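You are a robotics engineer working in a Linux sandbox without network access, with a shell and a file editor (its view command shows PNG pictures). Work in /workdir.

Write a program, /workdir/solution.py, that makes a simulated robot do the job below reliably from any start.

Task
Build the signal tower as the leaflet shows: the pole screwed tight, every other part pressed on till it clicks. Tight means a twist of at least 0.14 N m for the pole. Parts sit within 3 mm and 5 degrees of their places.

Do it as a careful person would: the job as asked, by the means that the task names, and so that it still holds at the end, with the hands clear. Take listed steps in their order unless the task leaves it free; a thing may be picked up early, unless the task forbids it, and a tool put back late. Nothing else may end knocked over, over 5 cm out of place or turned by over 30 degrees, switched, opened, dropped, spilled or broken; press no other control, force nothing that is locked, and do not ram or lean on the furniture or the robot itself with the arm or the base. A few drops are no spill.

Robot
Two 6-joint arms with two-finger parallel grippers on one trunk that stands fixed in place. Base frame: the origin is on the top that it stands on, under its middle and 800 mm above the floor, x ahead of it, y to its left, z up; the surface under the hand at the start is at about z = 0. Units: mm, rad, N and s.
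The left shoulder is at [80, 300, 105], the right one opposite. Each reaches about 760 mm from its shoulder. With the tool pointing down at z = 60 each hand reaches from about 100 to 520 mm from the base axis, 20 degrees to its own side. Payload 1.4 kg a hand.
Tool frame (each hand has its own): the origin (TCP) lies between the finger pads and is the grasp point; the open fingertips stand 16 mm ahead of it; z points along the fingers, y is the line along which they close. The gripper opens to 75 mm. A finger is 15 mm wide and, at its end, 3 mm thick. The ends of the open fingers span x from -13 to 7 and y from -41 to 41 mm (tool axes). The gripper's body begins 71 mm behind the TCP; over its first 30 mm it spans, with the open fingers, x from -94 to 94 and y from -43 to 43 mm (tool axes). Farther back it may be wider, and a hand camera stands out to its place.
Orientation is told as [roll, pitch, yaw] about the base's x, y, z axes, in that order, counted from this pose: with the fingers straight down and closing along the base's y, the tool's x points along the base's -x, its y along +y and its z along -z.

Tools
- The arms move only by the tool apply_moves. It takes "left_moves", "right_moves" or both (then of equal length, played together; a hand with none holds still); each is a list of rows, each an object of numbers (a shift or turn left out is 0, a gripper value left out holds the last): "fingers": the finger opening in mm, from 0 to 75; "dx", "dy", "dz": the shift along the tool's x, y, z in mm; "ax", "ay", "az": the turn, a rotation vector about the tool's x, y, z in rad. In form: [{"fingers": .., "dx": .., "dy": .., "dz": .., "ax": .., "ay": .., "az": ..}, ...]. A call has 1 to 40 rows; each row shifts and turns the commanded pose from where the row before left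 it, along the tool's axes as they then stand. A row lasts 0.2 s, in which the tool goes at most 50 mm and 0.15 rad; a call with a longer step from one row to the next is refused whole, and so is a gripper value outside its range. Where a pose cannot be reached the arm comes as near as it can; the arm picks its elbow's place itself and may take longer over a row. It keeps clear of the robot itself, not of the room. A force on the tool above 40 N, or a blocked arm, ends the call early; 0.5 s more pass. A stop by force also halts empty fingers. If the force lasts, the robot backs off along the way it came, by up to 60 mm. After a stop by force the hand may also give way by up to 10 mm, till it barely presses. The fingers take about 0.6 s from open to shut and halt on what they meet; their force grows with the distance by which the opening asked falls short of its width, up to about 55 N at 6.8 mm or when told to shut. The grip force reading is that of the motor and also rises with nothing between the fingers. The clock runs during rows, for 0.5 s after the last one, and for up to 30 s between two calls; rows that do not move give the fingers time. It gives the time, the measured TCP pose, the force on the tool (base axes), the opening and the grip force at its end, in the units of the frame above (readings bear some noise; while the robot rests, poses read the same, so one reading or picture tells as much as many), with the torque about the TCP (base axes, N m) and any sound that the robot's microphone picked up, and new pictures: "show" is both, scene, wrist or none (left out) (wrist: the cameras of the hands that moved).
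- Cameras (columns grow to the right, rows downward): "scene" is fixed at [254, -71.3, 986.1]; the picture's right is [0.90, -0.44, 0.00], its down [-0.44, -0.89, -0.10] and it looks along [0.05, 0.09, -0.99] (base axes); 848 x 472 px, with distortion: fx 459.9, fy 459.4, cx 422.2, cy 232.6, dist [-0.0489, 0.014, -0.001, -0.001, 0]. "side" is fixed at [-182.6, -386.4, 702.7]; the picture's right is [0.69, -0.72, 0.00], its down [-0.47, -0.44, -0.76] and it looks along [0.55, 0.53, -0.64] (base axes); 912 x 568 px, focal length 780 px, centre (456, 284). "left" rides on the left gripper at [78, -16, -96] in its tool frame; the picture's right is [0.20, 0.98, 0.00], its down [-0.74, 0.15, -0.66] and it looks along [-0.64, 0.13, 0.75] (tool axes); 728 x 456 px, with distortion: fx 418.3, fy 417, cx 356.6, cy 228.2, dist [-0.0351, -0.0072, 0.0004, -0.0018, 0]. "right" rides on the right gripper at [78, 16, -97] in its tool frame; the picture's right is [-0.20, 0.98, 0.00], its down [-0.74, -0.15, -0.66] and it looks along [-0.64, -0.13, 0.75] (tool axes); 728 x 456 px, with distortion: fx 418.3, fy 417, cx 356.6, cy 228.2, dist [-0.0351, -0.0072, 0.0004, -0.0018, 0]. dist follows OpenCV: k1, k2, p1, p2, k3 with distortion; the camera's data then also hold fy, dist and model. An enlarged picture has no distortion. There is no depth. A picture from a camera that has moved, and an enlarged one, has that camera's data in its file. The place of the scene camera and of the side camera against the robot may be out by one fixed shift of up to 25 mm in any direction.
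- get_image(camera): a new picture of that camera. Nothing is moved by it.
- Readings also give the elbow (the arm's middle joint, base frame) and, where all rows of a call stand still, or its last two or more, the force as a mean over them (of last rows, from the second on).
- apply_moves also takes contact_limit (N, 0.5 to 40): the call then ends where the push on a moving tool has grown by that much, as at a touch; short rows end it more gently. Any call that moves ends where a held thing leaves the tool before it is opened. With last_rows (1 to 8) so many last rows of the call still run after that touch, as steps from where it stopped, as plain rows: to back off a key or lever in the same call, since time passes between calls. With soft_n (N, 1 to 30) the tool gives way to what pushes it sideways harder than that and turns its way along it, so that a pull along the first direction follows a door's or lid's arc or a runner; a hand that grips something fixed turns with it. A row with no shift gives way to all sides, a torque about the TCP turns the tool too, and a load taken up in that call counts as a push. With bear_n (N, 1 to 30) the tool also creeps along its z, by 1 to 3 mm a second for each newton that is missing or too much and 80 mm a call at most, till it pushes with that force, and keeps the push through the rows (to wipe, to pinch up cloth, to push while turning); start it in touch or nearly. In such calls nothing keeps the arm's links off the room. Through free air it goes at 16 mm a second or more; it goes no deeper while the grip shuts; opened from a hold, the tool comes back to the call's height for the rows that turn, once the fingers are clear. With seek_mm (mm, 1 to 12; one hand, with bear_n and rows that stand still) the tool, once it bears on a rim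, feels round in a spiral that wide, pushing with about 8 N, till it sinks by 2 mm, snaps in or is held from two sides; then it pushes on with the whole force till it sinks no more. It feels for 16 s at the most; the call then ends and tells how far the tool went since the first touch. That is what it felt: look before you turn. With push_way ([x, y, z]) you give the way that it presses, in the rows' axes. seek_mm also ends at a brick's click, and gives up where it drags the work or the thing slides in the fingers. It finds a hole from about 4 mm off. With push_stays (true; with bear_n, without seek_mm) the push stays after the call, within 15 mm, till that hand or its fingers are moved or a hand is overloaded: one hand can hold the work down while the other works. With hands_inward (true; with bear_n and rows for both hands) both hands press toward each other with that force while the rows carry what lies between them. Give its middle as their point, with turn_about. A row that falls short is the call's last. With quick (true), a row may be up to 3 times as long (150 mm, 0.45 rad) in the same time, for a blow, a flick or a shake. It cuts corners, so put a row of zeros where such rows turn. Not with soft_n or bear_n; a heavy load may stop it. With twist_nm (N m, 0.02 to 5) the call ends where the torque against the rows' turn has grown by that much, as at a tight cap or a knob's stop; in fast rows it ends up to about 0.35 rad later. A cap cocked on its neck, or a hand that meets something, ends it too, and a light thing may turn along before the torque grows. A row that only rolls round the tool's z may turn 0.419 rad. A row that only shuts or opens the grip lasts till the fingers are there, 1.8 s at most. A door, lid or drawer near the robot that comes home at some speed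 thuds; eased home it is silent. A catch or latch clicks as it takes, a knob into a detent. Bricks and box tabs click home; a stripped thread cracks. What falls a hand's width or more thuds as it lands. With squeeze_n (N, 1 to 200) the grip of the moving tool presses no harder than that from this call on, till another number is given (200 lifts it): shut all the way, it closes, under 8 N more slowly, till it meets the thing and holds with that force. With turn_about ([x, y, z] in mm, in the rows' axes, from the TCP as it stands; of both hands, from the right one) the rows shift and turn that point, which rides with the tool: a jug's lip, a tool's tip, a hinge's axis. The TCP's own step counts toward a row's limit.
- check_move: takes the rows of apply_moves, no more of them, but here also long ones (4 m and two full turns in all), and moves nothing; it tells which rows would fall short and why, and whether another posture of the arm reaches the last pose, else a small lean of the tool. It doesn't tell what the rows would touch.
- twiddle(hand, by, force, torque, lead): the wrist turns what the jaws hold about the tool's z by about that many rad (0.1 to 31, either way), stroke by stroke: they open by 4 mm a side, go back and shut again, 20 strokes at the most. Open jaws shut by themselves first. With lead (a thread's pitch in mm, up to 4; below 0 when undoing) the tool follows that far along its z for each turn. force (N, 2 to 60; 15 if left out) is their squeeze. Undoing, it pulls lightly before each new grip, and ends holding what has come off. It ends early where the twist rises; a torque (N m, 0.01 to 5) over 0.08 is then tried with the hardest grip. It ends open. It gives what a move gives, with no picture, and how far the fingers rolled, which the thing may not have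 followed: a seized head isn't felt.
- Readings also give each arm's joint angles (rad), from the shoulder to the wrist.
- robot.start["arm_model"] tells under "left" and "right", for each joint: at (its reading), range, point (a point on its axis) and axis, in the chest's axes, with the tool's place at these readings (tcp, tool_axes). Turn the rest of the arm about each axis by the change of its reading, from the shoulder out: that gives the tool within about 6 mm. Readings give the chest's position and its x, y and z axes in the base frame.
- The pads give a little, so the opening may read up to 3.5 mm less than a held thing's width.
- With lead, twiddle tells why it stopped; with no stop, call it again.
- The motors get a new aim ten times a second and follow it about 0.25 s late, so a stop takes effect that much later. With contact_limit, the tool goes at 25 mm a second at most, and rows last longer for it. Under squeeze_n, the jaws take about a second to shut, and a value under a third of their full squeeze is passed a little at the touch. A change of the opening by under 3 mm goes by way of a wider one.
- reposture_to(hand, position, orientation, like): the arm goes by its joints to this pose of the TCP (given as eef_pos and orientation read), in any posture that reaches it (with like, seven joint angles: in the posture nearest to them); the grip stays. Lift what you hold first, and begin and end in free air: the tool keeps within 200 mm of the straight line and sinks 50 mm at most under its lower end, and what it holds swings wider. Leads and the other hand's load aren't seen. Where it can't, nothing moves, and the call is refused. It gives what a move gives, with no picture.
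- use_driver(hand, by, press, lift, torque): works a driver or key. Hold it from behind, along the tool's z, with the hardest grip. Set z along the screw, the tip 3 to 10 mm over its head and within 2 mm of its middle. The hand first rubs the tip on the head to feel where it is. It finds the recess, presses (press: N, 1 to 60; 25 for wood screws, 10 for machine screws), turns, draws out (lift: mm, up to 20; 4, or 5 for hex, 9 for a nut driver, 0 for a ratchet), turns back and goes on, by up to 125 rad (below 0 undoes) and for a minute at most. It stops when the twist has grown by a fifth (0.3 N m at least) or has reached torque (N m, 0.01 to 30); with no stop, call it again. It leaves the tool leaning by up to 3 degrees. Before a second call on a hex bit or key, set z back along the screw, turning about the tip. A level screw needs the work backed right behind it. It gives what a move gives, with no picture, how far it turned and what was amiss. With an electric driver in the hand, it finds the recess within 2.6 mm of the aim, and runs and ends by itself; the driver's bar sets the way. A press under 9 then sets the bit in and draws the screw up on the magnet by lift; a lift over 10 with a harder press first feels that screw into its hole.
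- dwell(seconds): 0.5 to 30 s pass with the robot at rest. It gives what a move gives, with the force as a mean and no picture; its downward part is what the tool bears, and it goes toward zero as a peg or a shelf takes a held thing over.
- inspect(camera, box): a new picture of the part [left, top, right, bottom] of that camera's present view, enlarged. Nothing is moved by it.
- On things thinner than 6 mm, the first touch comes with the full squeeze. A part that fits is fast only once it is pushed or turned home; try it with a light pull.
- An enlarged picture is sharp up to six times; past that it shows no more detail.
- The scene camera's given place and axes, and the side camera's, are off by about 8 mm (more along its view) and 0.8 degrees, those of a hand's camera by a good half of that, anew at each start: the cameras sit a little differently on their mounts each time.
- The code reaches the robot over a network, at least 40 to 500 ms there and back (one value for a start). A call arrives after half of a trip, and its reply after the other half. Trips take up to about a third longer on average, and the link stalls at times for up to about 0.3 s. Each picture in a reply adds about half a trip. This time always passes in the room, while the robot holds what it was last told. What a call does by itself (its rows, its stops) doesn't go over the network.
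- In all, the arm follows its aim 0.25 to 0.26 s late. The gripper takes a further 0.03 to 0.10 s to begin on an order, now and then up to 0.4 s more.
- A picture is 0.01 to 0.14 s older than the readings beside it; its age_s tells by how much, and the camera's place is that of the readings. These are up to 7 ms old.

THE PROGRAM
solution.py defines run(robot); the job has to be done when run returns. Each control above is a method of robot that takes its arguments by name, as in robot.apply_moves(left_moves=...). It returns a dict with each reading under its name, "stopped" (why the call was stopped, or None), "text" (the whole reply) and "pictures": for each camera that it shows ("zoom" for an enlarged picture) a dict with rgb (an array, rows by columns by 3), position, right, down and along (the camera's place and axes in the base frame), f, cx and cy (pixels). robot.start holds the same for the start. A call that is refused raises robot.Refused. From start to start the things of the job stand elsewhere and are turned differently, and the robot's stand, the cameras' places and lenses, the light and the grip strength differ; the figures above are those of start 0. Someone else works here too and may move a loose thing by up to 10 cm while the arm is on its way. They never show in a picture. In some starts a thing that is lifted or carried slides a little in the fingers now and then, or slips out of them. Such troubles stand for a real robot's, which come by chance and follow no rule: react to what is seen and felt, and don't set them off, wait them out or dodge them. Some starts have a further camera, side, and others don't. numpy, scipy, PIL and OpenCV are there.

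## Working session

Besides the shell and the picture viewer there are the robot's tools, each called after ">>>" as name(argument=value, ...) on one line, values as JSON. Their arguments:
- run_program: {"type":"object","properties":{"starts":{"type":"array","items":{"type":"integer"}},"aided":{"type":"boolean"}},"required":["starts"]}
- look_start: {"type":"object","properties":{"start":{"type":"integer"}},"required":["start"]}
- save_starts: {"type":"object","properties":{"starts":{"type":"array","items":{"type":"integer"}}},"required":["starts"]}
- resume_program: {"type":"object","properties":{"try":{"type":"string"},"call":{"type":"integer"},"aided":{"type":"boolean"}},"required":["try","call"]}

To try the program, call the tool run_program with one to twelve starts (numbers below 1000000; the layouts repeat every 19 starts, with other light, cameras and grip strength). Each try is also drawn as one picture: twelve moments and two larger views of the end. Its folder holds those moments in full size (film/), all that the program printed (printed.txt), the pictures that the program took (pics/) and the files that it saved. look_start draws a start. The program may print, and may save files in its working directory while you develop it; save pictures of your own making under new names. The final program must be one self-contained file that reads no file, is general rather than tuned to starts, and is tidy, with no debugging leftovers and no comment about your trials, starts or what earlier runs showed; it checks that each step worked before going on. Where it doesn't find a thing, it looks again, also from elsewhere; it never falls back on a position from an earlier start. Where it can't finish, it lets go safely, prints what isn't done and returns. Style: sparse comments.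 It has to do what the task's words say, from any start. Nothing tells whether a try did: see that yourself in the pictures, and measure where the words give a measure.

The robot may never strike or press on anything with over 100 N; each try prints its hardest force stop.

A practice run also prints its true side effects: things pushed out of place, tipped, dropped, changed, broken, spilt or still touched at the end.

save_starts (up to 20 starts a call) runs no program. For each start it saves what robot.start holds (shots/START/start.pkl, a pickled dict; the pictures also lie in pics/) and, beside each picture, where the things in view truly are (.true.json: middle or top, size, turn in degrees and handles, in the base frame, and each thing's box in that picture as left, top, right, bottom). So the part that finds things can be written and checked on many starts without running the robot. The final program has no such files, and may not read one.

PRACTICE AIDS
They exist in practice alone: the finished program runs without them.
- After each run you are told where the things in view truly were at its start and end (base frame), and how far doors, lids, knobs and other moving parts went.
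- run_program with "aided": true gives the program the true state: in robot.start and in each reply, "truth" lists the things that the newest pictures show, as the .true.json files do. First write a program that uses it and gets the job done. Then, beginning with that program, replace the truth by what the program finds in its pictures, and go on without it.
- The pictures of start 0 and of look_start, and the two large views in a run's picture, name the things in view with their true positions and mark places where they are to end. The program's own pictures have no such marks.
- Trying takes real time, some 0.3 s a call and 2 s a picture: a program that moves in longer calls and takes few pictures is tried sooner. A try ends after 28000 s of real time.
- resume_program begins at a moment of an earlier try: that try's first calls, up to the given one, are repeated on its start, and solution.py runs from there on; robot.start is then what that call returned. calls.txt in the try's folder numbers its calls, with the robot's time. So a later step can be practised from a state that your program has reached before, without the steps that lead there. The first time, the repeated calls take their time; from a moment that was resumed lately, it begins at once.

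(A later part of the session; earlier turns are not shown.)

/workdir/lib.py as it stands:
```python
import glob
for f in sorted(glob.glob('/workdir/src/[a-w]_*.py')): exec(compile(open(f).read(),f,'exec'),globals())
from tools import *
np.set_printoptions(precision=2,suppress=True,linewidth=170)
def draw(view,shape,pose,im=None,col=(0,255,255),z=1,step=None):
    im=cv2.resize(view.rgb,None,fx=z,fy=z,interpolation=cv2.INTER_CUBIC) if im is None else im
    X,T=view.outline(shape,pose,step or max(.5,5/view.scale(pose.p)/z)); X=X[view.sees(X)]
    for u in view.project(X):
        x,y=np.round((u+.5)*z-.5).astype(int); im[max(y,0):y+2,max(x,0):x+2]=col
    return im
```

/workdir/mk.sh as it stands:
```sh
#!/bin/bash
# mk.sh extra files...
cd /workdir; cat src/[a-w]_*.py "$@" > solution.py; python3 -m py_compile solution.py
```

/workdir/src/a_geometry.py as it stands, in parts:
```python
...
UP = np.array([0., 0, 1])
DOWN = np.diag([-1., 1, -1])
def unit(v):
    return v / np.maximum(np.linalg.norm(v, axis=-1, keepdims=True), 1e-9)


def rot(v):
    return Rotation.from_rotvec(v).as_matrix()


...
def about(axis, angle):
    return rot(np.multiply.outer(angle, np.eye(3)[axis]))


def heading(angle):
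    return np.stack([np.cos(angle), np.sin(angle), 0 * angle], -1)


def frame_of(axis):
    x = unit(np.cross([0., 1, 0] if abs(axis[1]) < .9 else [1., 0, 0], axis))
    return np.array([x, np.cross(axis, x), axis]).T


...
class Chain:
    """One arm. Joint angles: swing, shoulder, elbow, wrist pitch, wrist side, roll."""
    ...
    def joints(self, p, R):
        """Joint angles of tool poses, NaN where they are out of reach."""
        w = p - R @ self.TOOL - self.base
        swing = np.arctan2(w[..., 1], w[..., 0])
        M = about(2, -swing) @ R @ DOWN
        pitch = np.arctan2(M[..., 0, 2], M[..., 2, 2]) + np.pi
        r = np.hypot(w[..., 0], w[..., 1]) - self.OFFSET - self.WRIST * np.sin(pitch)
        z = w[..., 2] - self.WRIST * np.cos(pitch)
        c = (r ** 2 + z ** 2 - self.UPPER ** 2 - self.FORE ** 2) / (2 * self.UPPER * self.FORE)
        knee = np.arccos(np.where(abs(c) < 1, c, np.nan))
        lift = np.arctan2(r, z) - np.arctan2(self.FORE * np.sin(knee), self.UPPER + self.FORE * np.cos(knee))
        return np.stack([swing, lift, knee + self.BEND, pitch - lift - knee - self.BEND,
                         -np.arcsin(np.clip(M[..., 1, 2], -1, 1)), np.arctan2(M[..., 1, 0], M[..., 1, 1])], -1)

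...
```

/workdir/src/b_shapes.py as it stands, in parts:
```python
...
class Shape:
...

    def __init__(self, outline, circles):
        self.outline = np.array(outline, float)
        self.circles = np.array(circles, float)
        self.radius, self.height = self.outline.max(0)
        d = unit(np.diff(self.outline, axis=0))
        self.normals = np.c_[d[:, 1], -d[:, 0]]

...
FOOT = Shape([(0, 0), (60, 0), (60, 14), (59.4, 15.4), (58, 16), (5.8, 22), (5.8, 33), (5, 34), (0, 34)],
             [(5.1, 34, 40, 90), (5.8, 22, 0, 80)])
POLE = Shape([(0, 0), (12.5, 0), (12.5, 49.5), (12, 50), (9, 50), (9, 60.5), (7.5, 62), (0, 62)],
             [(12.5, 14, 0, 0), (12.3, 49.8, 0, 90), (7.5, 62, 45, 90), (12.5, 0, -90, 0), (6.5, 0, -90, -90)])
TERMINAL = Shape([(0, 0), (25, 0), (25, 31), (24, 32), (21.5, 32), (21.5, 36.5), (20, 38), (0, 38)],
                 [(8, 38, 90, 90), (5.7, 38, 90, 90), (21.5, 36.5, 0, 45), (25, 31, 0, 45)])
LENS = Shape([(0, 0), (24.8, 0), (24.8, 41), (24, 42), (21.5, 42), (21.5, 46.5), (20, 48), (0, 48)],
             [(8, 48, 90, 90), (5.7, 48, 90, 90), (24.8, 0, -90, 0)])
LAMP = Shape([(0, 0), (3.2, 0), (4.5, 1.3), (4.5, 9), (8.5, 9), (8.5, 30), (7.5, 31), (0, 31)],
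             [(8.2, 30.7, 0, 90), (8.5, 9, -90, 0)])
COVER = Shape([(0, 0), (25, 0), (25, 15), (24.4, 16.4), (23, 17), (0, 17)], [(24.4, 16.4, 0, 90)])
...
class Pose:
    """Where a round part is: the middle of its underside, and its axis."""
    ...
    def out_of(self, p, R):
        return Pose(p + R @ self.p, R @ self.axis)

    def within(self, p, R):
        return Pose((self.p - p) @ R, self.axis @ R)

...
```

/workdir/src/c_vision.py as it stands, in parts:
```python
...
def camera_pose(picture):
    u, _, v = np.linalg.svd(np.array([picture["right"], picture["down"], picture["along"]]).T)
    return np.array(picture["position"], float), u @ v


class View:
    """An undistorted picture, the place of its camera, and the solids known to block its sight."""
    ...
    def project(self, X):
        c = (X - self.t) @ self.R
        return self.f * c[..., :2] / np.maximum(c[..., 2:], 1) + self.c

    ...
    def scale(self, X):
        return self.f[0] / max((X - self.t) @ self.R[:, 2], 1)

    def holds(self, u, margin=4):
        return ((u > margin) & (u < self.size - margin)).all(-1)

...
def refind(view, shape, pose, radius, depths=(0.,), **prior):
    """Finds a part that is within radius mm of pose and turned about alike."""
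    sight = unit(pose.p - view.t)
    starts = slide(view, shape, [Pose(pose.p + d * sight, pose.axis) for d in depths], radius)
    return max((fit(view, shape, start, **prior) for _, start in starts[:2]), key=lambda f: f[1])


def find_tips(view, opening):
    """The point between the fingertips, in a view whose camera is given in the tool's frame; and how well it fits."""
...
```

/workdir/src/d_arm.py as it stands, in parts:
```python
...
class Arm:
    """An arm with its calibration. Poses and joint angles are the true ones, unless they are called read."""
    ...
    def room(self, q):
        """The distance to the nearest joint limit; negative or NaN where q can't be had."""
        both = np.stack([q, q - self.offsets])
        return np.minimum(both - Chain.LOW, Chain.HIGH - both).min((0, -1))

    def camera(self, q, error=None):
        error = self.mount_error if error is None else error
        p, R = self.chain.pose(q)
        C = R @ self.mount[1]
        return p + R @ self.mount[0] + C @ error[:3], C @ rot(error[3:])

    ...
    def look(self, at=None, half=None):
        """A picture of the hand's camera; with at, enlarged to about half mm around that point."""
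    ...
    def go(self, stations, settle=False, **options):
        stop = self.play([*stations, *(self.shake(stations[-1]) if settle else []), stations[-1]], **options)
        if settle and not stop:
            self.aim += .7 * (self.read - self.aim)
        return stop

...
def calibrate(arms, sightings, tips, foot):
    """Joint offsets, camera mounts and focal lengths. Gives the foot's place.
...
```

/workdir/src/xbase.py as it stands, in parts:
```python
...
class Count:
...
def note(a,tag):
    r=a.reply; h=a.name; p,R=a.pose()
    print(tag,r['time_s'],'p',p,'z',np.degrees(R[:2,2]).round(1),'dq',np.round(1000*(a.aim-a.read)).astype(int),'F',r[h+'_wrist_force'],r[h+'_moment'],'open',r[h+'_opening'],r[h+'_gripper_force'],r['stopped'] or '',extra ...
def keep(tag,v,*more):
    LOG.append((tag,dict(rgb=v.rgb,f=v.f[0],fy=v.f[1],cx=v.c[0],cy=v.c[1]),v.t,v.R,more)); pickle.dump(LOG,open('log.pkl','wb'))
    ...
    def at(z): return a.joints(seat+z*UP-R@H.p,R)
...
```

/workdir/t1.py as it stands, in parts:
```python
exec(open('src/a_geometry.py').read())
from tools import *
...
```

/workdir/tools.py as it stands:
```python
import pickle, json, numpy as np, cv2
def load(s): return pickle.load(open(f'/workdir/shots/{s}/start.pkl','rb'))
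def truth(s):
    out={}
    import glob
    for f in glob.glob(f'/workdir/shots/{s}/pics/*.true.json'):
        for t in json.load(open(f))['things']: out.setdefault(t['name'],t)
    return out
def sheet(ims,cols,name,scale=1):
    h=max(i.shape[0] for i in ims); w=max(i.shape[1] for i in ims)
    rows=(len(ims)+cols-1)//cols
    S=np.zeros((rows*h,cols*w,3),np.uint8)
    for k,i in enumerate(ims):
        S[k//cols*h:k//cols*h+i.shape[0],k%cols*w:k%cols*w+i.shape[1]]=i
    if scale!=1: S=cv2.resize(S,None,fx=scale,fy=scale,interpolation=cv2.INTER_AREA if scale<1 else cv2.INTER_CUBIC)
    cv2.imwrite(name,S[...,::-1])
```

View /workdir/v/a.png

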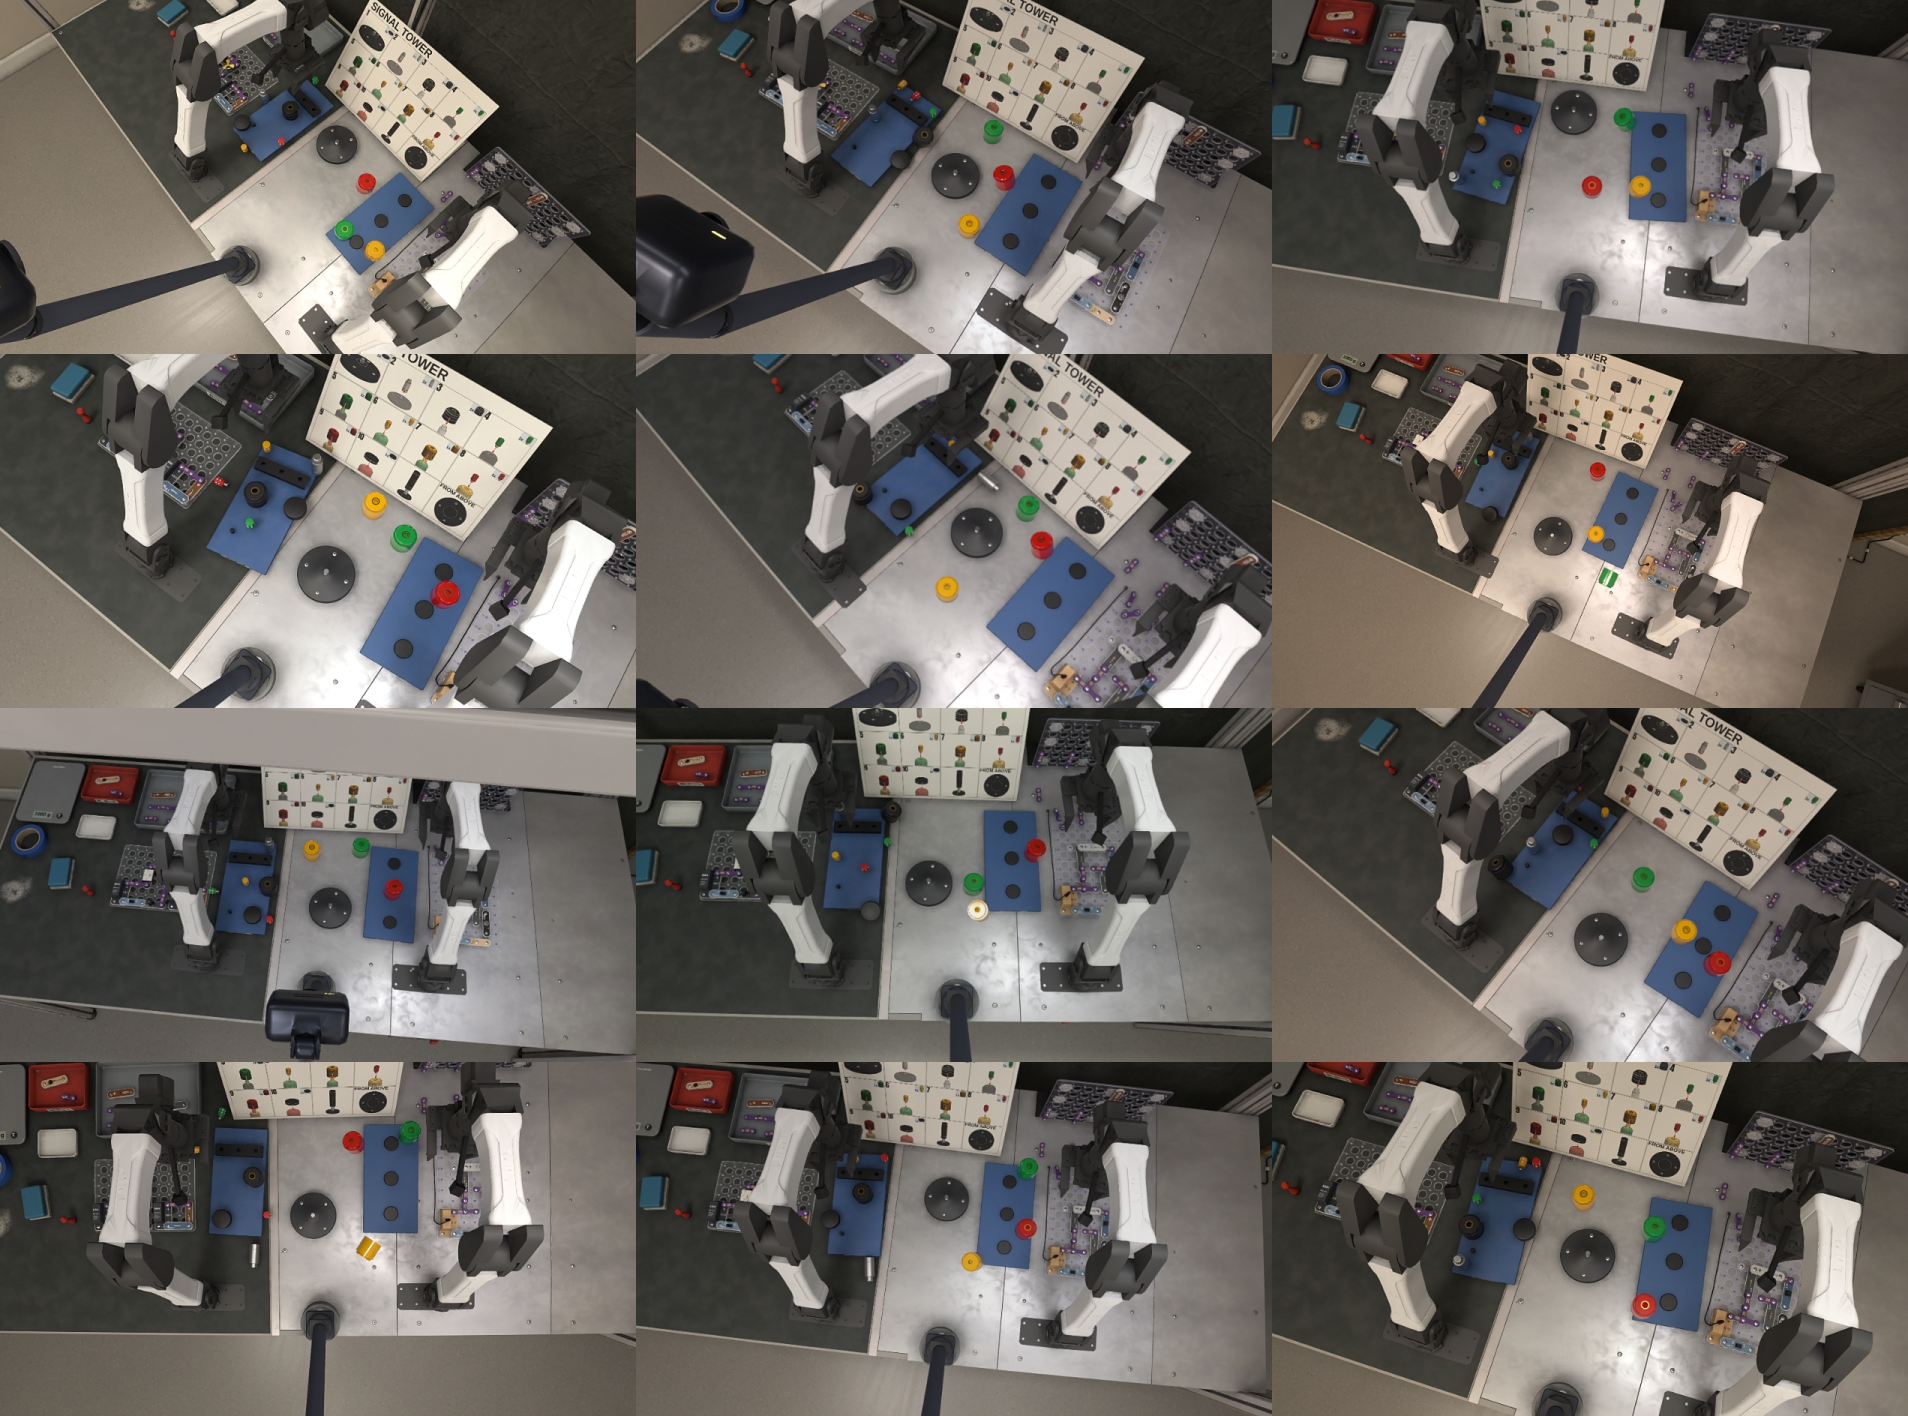

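```bash
cd /workdir && cat > an12.py <<'E'
from lib import *
def sv(S,cam): p=S['pictures'][cam]; return View(p,*camera_pose(p))
def corners(x):
    cx,cy,yaw,lean,w,h=x; c=np.array([cx,cy,0]); s=heading(np.array(yaw+np.pi/2)); u=heading(np.array(yaw))*np.cos(lean)+UP*np.sin(lean)
    return np.array([c+s*w/2+u*h,c-s*w/2+u*h,c-s*w/2,c+s*w/2])
S=load(19); v=sv(S,'scene'); w=sv(load(0),'side'); v0=sv(load(0),'scene')
def und(p,u):
    K=np.array([[p['f'],0,p['cx']],[0,p['fy'],p['cy']],[0,0,1]]); return cv2.undistortPoints(np.array(u,float)[:,None],K,np.array(p['dist'],float),P=K)[:,0]
a=und(S['pictures']['scene'],np.array([(363,2),(498,105),(420,181),(323,88)])/.75)
r=least_squares(lambda x:np.r_[(v.project(corners(x))-a).ravel(),(w.project(corners(x))[[0,1,3]]-[(541,37),(822,132),(471,227)]).ravel()],[520,100,0,1,330,230]); print(r.x,np.degrees(r.x[2:4]),r.fun)
ims=[]
for s in range(19,38):
    v=sv(load(s),'scene'); x=r.x
    g=np.mgrid[380:720:1.,-200:400:1.]; X=np.stack([1100-g[0],200-g[1],0*g[0]],-1)
    im=cv2.remap(v.rgb,v.project(X).astype(np.float32),None,cv2.INTER_LINEAR)
    for xx in (450,500,550): im[720-xx,::4]=(255,0,0)
    for yy in (300,200,100,0,-100): im[::4,400-yy]=(255,0,0)
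    ims.append(im)
sheet(ims,4,'v/a.png',.7)
E
python3 an12.py
```

```text
[508.69  44.19   0.     1.16 399.   304.22] [ 0.15 66.23] [10.24 -9.86  0.39  0.61  3.65 -1.59  7.95 -2.21 -8.4  -0.93 -3.28  5.59 -2.02 13.33]
```

View /workdir/v/a.png

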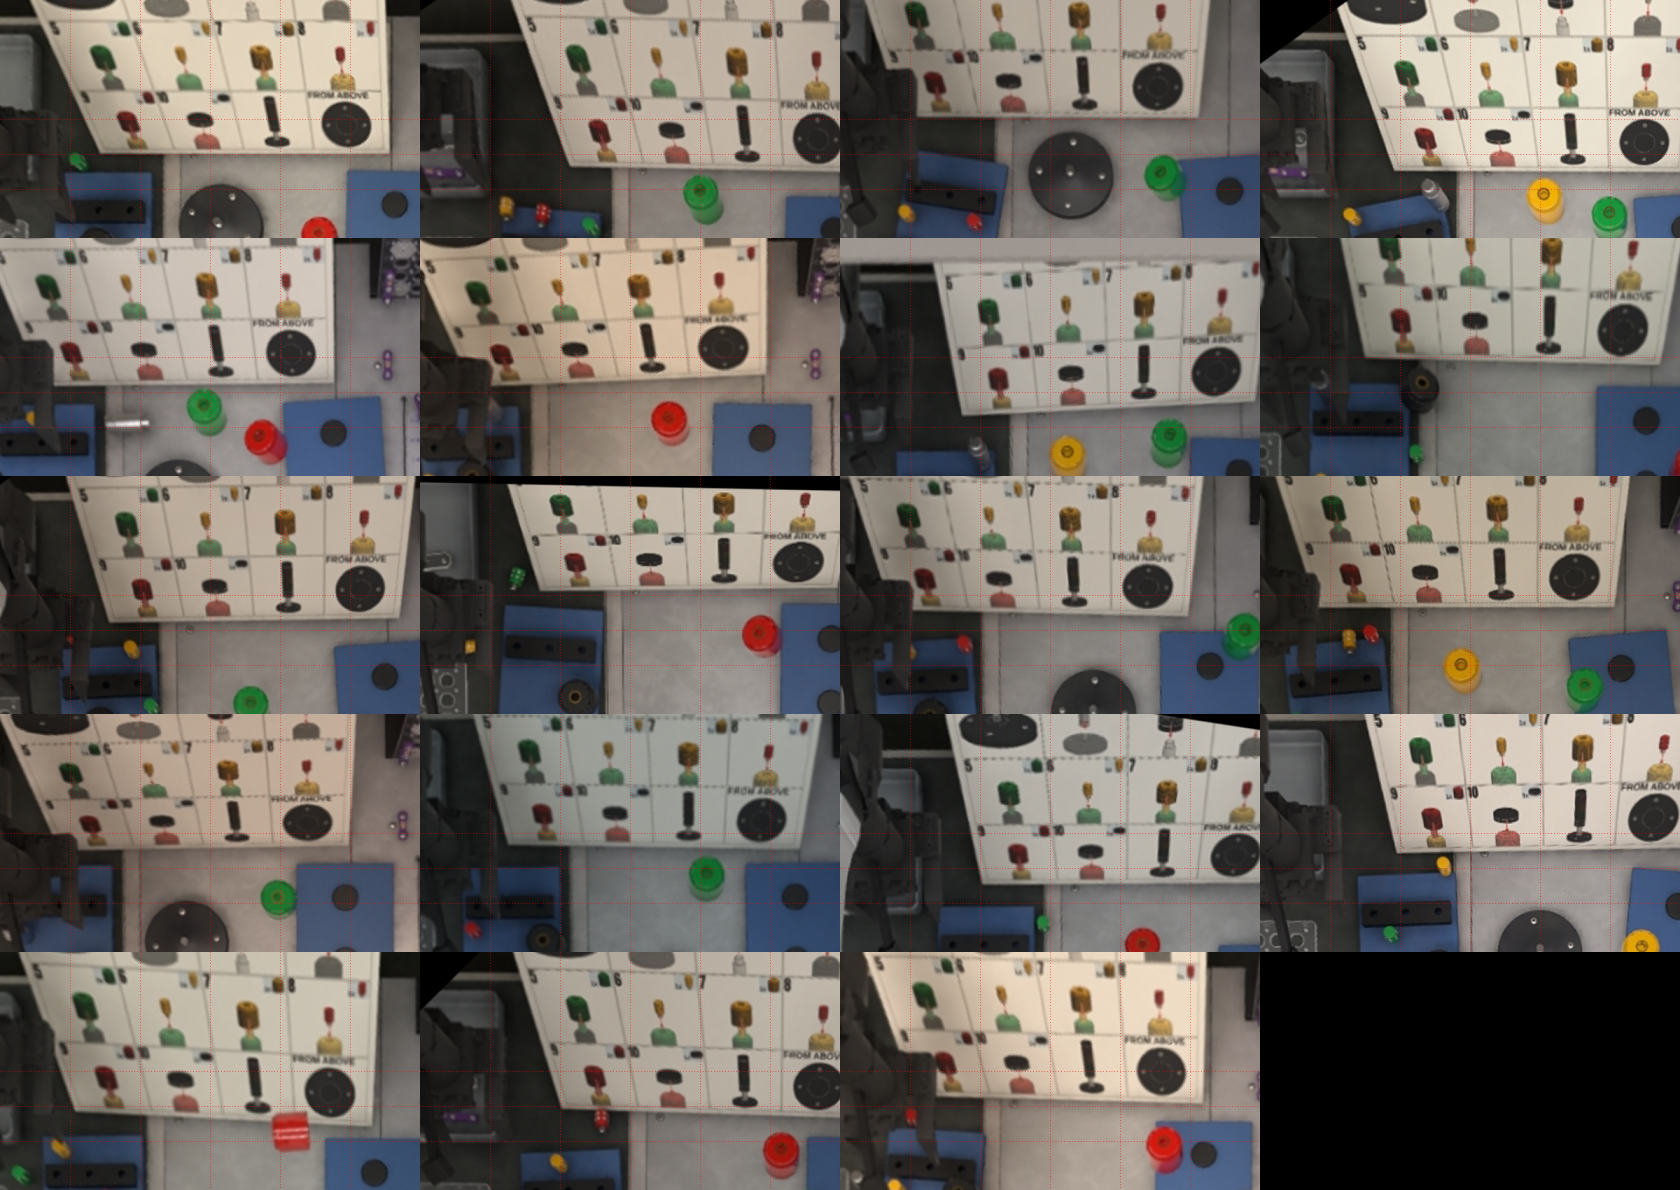

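```bash
cd /workdir && python3 - <<'E'
s=open('src/a_geometry.py').read()
s=s.replace('''def frame_of(axis):''','''def bearing(v):
    return np.arctan2(v[..., 1], v[..., 0])


def grid(*values):
    """All combinations of the values, as one flat array for each."""
    return [g.ravel() for g in np.meshgrid(*values, indexing="ij")]


def frame_of(axis):''')
s=s.replace('''        swing = np.arctan2(w[..., 1], w[..., 0])''','''        swing = bearing(w)''')
open('src/a_geometry.py','w').write(s)
E
cat > src/e_world.py <<'E'


# ---------------------------------------------------------------- obstacles and paths

AREA = np.array([[40., -380], [640, 520]])
CLUTTER_TOP = 75.
LEAFLET_SIZE, LEAFLET_LEAN = np.array([420., 297]), np.radians(64)

# Balls that fill a finger (x, z, radius) and the rest of the left hand (x, y, z, radius), in the tool's frame.
FINGER_BALLS = np.array([(5, 14.5, 1.5), (0, 14.5, 1.5), (-5, 14.5, 1.5), (4, 7, 3), (-3, 7, 3), (-10, 7, 3),
                         (3, -2, 4.5), (-6, -2, 4.5), (-15, -2, 4.5), (2, -14, 7), (-12, -14, 7), (-25, -14, 7),
                         (0, -28, 10), (-18, -28, 10), (-36, -28, 10), (-2, -44, 14), (-28, -44, 14), (-54, -44, 14),
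                         (-8, -60, 14), (-45, -60, 14), (-80, -60, 14)])
HAND_BALLS = np.array([(-44, 15, -98, 32), (-44, -15, -98, 32), (-5, 0, -98, 30), (-70, 0, -92, 26), (-44, 0, -135, 35),
                       (35, -5, -120, 14), (60, -10, -118, 14), (88, -16, -107, 22)])


def outside(*excess):
    """Signed distance to a box, from how far a point lies beyond each pair of its faces."""
    return np.sqrt(sum(np.maximum(e, 0) ** 2 for e in excess)) + np.minimum(np.maximum.reduce(excess), 0)


def cylinder(X, pose, radius, height):
    d = X - pose.p
    h = d @ pose.axis
    return outside(np.sqrt(np.maximum(np.einsum("...i,...i", d, d) - h * h, 0)) - radius, abs(h - height / 2) - height / 2)


def leaflet_frame(yaw):
    """Axes along the leaflet's lower edge, up its face, and into it."""
    return about(2, yaw) @ about(1, np.pi / 2 - LEAFLET_LEAN) @ np.array([[0., 0, 1], [1, 0, 0], [0, 1, 0]])


class World:
    """What stands on the table, as far as it has been seen."""

    def __init__(self, arms):
        self.fixtures = [(Pose(np.zeros(3), UP), 25, 900), (Pose(np.zeros(3), UP), 50, 70)]
        self.fixtures += [(Pose(arm.chain.base * [1, 1, 0], UP), 48, 150) for arm in arms]
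        self.things = {}
        self.layers = []
        self.leaflet = None

    def cells(self, X):
        cell = np.clip(X[..., :2] - AREA[0], 0, AREA[1] - AREA[0] - 1).astype(int)
        return cell[..., 0], cell[..., 1]

    def gap(self, X, without=None):
        """Distance from points to the nearest obstacle other than the table."""
        gaps = [cylinder(X, *fixture) for fixture in self.fixtures]
        gaps += [cylinder(X, pose, radius, height) for name, (shape, pose) in self.things.items() if name != without
                 for radius, height in shape.bulk]
        cells = self.cells(X)
        gaps += [outside(away[cells], X[..., 2] - height) for height, away in self.layers]
        if self.leaflet is not None:
            s, u, n = np.moveaxis((X - self.leaflet[0]) @ leaflet_frame(self.leaflet[1]), -1, 0)
            gaps.append(outside(abs(s) - LEAFLET_SIZE[0] / 2, u - LEAFLET_SIZE[1], -n))
        return np.min(gaps, 0)

    def clearance(self, arm, q, opening, held=None, without=None):
        """For postures q: the gaps of the hand's, the load's and the links' balls, their middles and their radii."""
        shoulder, elbow, wrist, cross, p, R = arm.chain.links(q)
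        x, z, r = FINGER_BALLS.T
        balls = [np.c_[x, side * (opening / 2 + r), z, r] for side in (1, -1)] + [HAND_BALLS * [1, arm.side, 1, 1]]
        if held:
            shape, pose = held
            balls += [[(*pose.at(h), shape.radius * 1.2) for h in shape.height * np.array([.15, .5, .85])]]
        balls = np.vstack(balls)
        X = p[..., None, :] + balls[:, :3] @ np.swapaxes(R, -1, -2)
        upper = unit(elbow - shoulder)[..., None, :]
        along = np.clip(((X - shoulder[..., None, :]) * upper).sum(-1, keepdims=True), 0, Chain.UPPER)
        own = np.linalg.norm(X - shoulder[..., None, :] - along * upper, axis=-1) - 42
        links = [cross, wrist, *(elbow + k * (wrist - elbow) for k in (0, .25, .5, .75)), (shoulder + elbow) / 2]
        X = np.concatenate([X, np.stack(links, -2)], -2)
        radii = np.r_[balls[:, 3], [45] * len(links)]
        gaps = self.gap(X, without)
        gaps[..., :len(balls)] = np.minimum(gaps[..., :len(balls)], own)
        return gaps - radii, X, radii


def shifted(arm, q, shift):
    """The posture with the TCP shifted, and the tool leaning outward no more than it must; None if there is none."""
    p, R = arm.pose(q)
    options = arm.joints(p + shift, rot(np.outer(np.radians(np.arange(0, 60, 3)), heading(q[0] - np.pi / 2))) @ R)
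    options = options[arm.room(options) > .03]
    return options[0] if len(options) else None


def route(world, arm, goal, opening, held=None, without=None):
    """Stations to a posture that keep off what is known, and above what may not be."""
    def detours(q):
        vias = [shifted(arm, q, up * UP - back * heading(q[0])) for up, back in zip(*grid((40, 85, 140, 220), (0, 90)))]
        return np.array([q] + [via for via in vias if via is not None])

    def cost(a, b):
        path = np.linspace(a, b, 16)
        gaps, X, radii = world.clearance(arm, path, opening, held, without)
        gap, low = gaps.min(-1), (X[..., 2] - radii).min(-1)
        tip = np.gradient(X[..., 0, :], axis=0)
        length = np.linalg.norm(tip, axis=-1) + 100 * np.linalg.norm(b - a, axis=-1) / 15
        return (length * (1 + (np.maximum(35 - gap, 0) / 5) ** 2 + 500 * (np.minimum(gap, low) < 2))
                + np.linalg.norm(tip[..., :2], axis=-1) * np.maximum(CLUTTER_TOP - low, 0)).sum(0)

    first, last = detours(arm.aim + arm.offsets), detours(goal)
    total = cost(first[:1], first)[:, None] + cost(first[:, None], last[None]) + cost(last, last[:1])
    i, j = np.unravel_index(total.argmin(), total.shape)
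    return [first[i]] * (i > 0) + [last[j]] * (j > 0) + [goal]


def viewpoints(world, arm, target, distances, without=None):
    """Postures from which the hand's camera sees a point above the fingers, and their lines of sight."""
    lean, side, roll, distance = grid(np.radians(np.arange(-5, 62, 8)), np.radians(np.arange(-45, 46, 15)),
                                      np.radians(np.arange(-90, 91, 22.5)), distances)
    R = about(2, bearing(target - arm.chain.base)) @ about(1, -lean) @ about(0, side) @ about(2, roll) @ DOWN
    sight = R @ arm.mount[1] @ unit(np.array([0, -.26, 1]))
    q = arm.joints(target - distance[:, None] * sight - R @ arm.mount[0], R)
    fine = arm.room(q) > .1
    q, sight, distance = q[fine], sight[fine], distance[fine]
    gaps, X, radii = world.clearance(arm, q, 75.)
    ray = target - sight[:, None] * np.linspace(60, distance, 8).T[..., None]
    fine = (gaps.min(-1) > 25) & ((X[..., 2] - radii).min(-1) > CLUTTER_TOP) & (world.gap(ray, without).min(-1) > 12)
    return q[fine], sight[fine]
E
python3 - <<'E'
s=open('/workdir/src/b_shapes.py').read()
s=s.replace('''    def __init__(self, outline, circles):
''','''    def __init__(self, outline, circles, bulk=None):
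''').replace('''        d = unit(np.diff(self.outline, axis=0))
''','''        self.bulk = bulk or [(self.radius, self.height)]
        d = unit(np.diff(self.outline, axis=0))
''').replace("(5.8, 22, 0, 80)])","(5.8, 22, 0, 80)], bulk=[(60, 17), (30, 20), (6, 34)])")
open('/workdir/src/b_shapes.py','w').write(s)
E
cat > src/x9.py <<'E'
import time
SHAPES={'pole':POLE,'terminal unit':TERMINAL,'top cover':COVER,'tower foot':FOOT}
for c in ('green','yellow','red'): SHAPES[c+' lens']=LENS; SHAPES[c+' plug-in lamp']=LAMP
def top_view(robot,scale=1.25):
    plain=robot.start['pictures']['scene']; t,R=camera_pose(plain)
    whole=View(plain,t,R)
    x,y=np.meshgrid(*(np.arange(b,a,-1/scale) for a,b in AREA.T),indexing='ij'); X=np.dstack([x,y,0*x])
    u=whole.project(X); inside=whole.holds(u,0); low,high=u[inside].min(0)-8,u[inside].max(0)+8
    low,high=np.maximum(low,0),np.minimum(high,whole.size)
    size=whole.size*whole.scale(X[inside].mean(0))/scale; count=np.ceil((high-low)/size-.15).astype(int); step=(high-low)/count
    rgb=np.zeros(X.shape,np.uint8); depth=np.full(X.shape[:2],1.)
    for i,j in zip(*grid(range(count[0]),range(count[1]))):
        box=np.r_[np.maximum(low+step*[i,j]-8,0),np.minimum(low+step*[i+1,j+1]+8,whole.size)].round()
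        pic=robot.inspect(camera='scene',box=box.tolist())['pictures']['zoom']; tile=View(pic,*camera_pose(pic)); print('tile',box,tile.size,tile.f,np.abs(tile.R-R).max())
        u=tile.project(X); d=np.minimum(u,tile.size-1-u).min(-1); m=d>depth
        rgb[m]=cv2.remap(tile.rgb,u.astype(np.float32),None,cv2.INTER_LINEAR)[m]; depth[m]=d[m]
    c=(AREA[1]-t[:2])[::-1]*scale
    return View(dict(rgb=rgb,f=scale*t[2],cx=c[0],cy=c[1]),t,np.array([[0.,-1,0],[-1,0,0],[0,0,-1]]))
def park(world,a):
    goal=np.array([a.side*1.55,-.25,1.75,.9,0,0]); a.go(route(world,a,goal,75.),fingers=75); note(a,'parked')
def run(robot):
    t0=time.process_time()
    T={t['name']:t for t in robot.start['truth']}
    arms=[Arm(robot,h) for h in ('left','right')]; world=World(arms); world.leaflet=(np.array([475.,40,0]),0.)
    for a in arms: park(world,a)
    v=top_view(robot); r=robot.get_image(camera='scene'); T.update({t['name']:t for t in r['truth']}); keep('top',v,T)
    for n,s in SHAPES.items():
        if n in T: world.things[n]=(s,Pose(np.array(T[n]['centre'])-s.height/2*UP,UP))
        else: print('no truth',n)
    foot=world.things['tower foot'][1].p; sight=[]; tips={}
    for a in arms:
        Q,S=viewpoints(world,a,foot+10*UP,(230,290,370),'tower foot'); chosen=[]; far=np.full(len(Q),9.); tp=[]
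        feat=Q*[3,2,2,1.5,1.3,.7]; ok=S[:,2]<-.45; Q,feat=Q[ok],feat[ok]; far=np.linalg.norm(feat-feat.mean(0),axis=1); far=-far
        for k in range(7):
            i=far.argmax(); chosen.append(Q[i]); d=np.linalg.norm(feat-feat[i],axis=1); far=d if k==0 else np.minimum(far,d)
        while chosen:
            q=chosen.pop(int(np.argmin([abs(c-a.q).max() for c in chosen])))
            stop=a.go(route(world,a,q,75.)); note(a,'cal'); v=a.look(); print('   q',q)
            pose,sc=refind(v,FOOT,Pose(foot,UP),50,(-14,-7,0,7,14),reach=4)
            tip,s2=find_tips(View(dict(rgb=v.rgb,f=v.f[0],fy=v.f[1],cx=v.c[0],cy=v.c[1]),*a.mount),75.)
            print('   ',pose.p-foot,np.degrees(pose.axis[:2]),round(sc,2),tip,round(s2,2)); keep('cal',v,a.pose(),a.opening,v.read,a.name,a.mount)
            if sc>.6: sight.append((a,v.read,pose.within(v.t,v.R)))
            if s2>.7: tp.append((tip-a.mount[0])@a.mount[1])
        tips[a.name]=[np.median(tp,0)]*3 if tp else []
        f=calibrate([a],sight,tips,foot); print(a.name,np.degrees(a.offsets),a.mount_error[:3],np.degrees(a.mount_error[3:]),a.zoom,f-foot)
        for b,read,seen in sight:
            if b is a: P=Pose(seen.p*[1,1,a.zoom],seen.axis).out_of(*a.camera(read+a.offsets)); print('  res',P.p-f,np.degrees(P.axis[:2]))
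        a.offsets[0]+=bearing(foot-a.chain.base)-bearing(f-a.chain.base)
        for n,(s,pose) in world.things.items():
            if n=='tower foot' or ('lens' in n)!=(a.side<0): continue
            c=pose.at(s.height/2); Q,S=viewpoints(world,a,c,(200,240,290),n); first=None
            if not len(Q): print('no view',n); continue
            for want in (62,30):
                cost=abs(np.degrees(np.arcsin(-S[:,2]))-want)/10+abs(Q-a.q).max(1)+np.linalg.norm(a.pose(Q)[0]-c,axis=1)/60+.5*abs(Q[:,4:]).sum(1)
                i=cost.argmin(); stop=a.go(route(world,a,Q[i],75.)); note(a,n); keep(n,a.look(c,60),a.pose(),a.opening,a.name,a.q)
        park(world,a)
    print('cpu',time.process_time()-t0)
E
./mk.sh src/xbase.py src/x9.py && cat > t2.py <<'E'
from lib import *
import time
class Rb: start=load(0)
arms=[Arm(Rb,h) for h in('left','right')]; w=World(arms); w.leaflet=(np.array([475.,40,0]),0.); a=arms[0]
print(leaflet_frame(0.))
goal=np.array([1.55,-.25,1.75,.9,0,0]); print(a.chain.links(goal)[:5]); t=time.time(); print(route(w,a,goal,75.),time.time()-t)
t=time.time(); Q,S=viewpoints(w,a,np.array([422,96,10.]),(230,290,370)); print(len(Q),time.time()-t,S[:,2].min())
E
python3 t2.py
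```

```text
[[ 0.    0.44  0.9 ]
 [ 1.    0.    0.  ]
 [ 0.    0.9  -0.44]]
(array([ 60.42, 320.  , 105.2 ]), array([ 59.06, 254.7 , 360.99]), array([ 64.05, 494.79, 438.17]), array([ 65.09, 544.76, 383.61]), array([ 66.75, 624.63, 231.26]))
Traceback (most recent call last):
  File "/workdir/t2.py", line 6, in <module>
    goal=np.array([1.55,-.25,1.75,.9,0,0]); print(a.chain.links(goal)[:5]); t=time.time(); print(route(w,a,goal,75.),time.time()-t)
                                                                                                 ~~~~~^^^^^^^^^^^^^^
  File "/workdir/src/e_world.py", line 105, in route
    total = cost(first[:1], first)[:, None] + cost(first[:, None], last[None]) + cost(last, last[:1])
            ~~~~^^^^^^^^^^^^^^^^^^
  File "/workdir/src/e_world.py", line 97, in cost
    gaps, X, radii = world.clearance(arm, path, opening, held, without)
                     ~~~~~~~~~~~~~~~^^^^^^^^^^^^^^^^^^^^^^^^^^^^^^^^^^^
  File "/workdir/src/e_world.py", line 62, in clearance
    shoulder, elbow, wrist, cross, p, R = arm.chain.links(q)
                                          ~~~~~~~~~~~~~~~^^^
  File "/workdir/src/a_geometry.py", line 79, in links
    R = about(2, q[..., 0]) @ about(1, pitch - np.pi) @ about(0, q[..., 4]) @ about(2, q[..., 5]) @ DOWN
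        ~~~~~^^^^^^^^^^^^^^
  File "/workdir/src/a_geometry.py", line 27, in about
    return rot(np.multiply.outer(angle, np.eye(3)[axis]))
  File "/workdir/src/a_geometry.py", line 19, in rot
    return Rotation.from_rotvec(v).as_matrix()
           ~~~~~~~~~~~~~~~~~~~~^^^
  File "scipy/spatial/transform/_rotation.pyx", line 1280, in scipy.spatial.transform._rotation.Rotation.from_rotvec
ValueError: Expected `rot_vec` to have shape (3,) or (N, 3), got (16, 9, 3)
```

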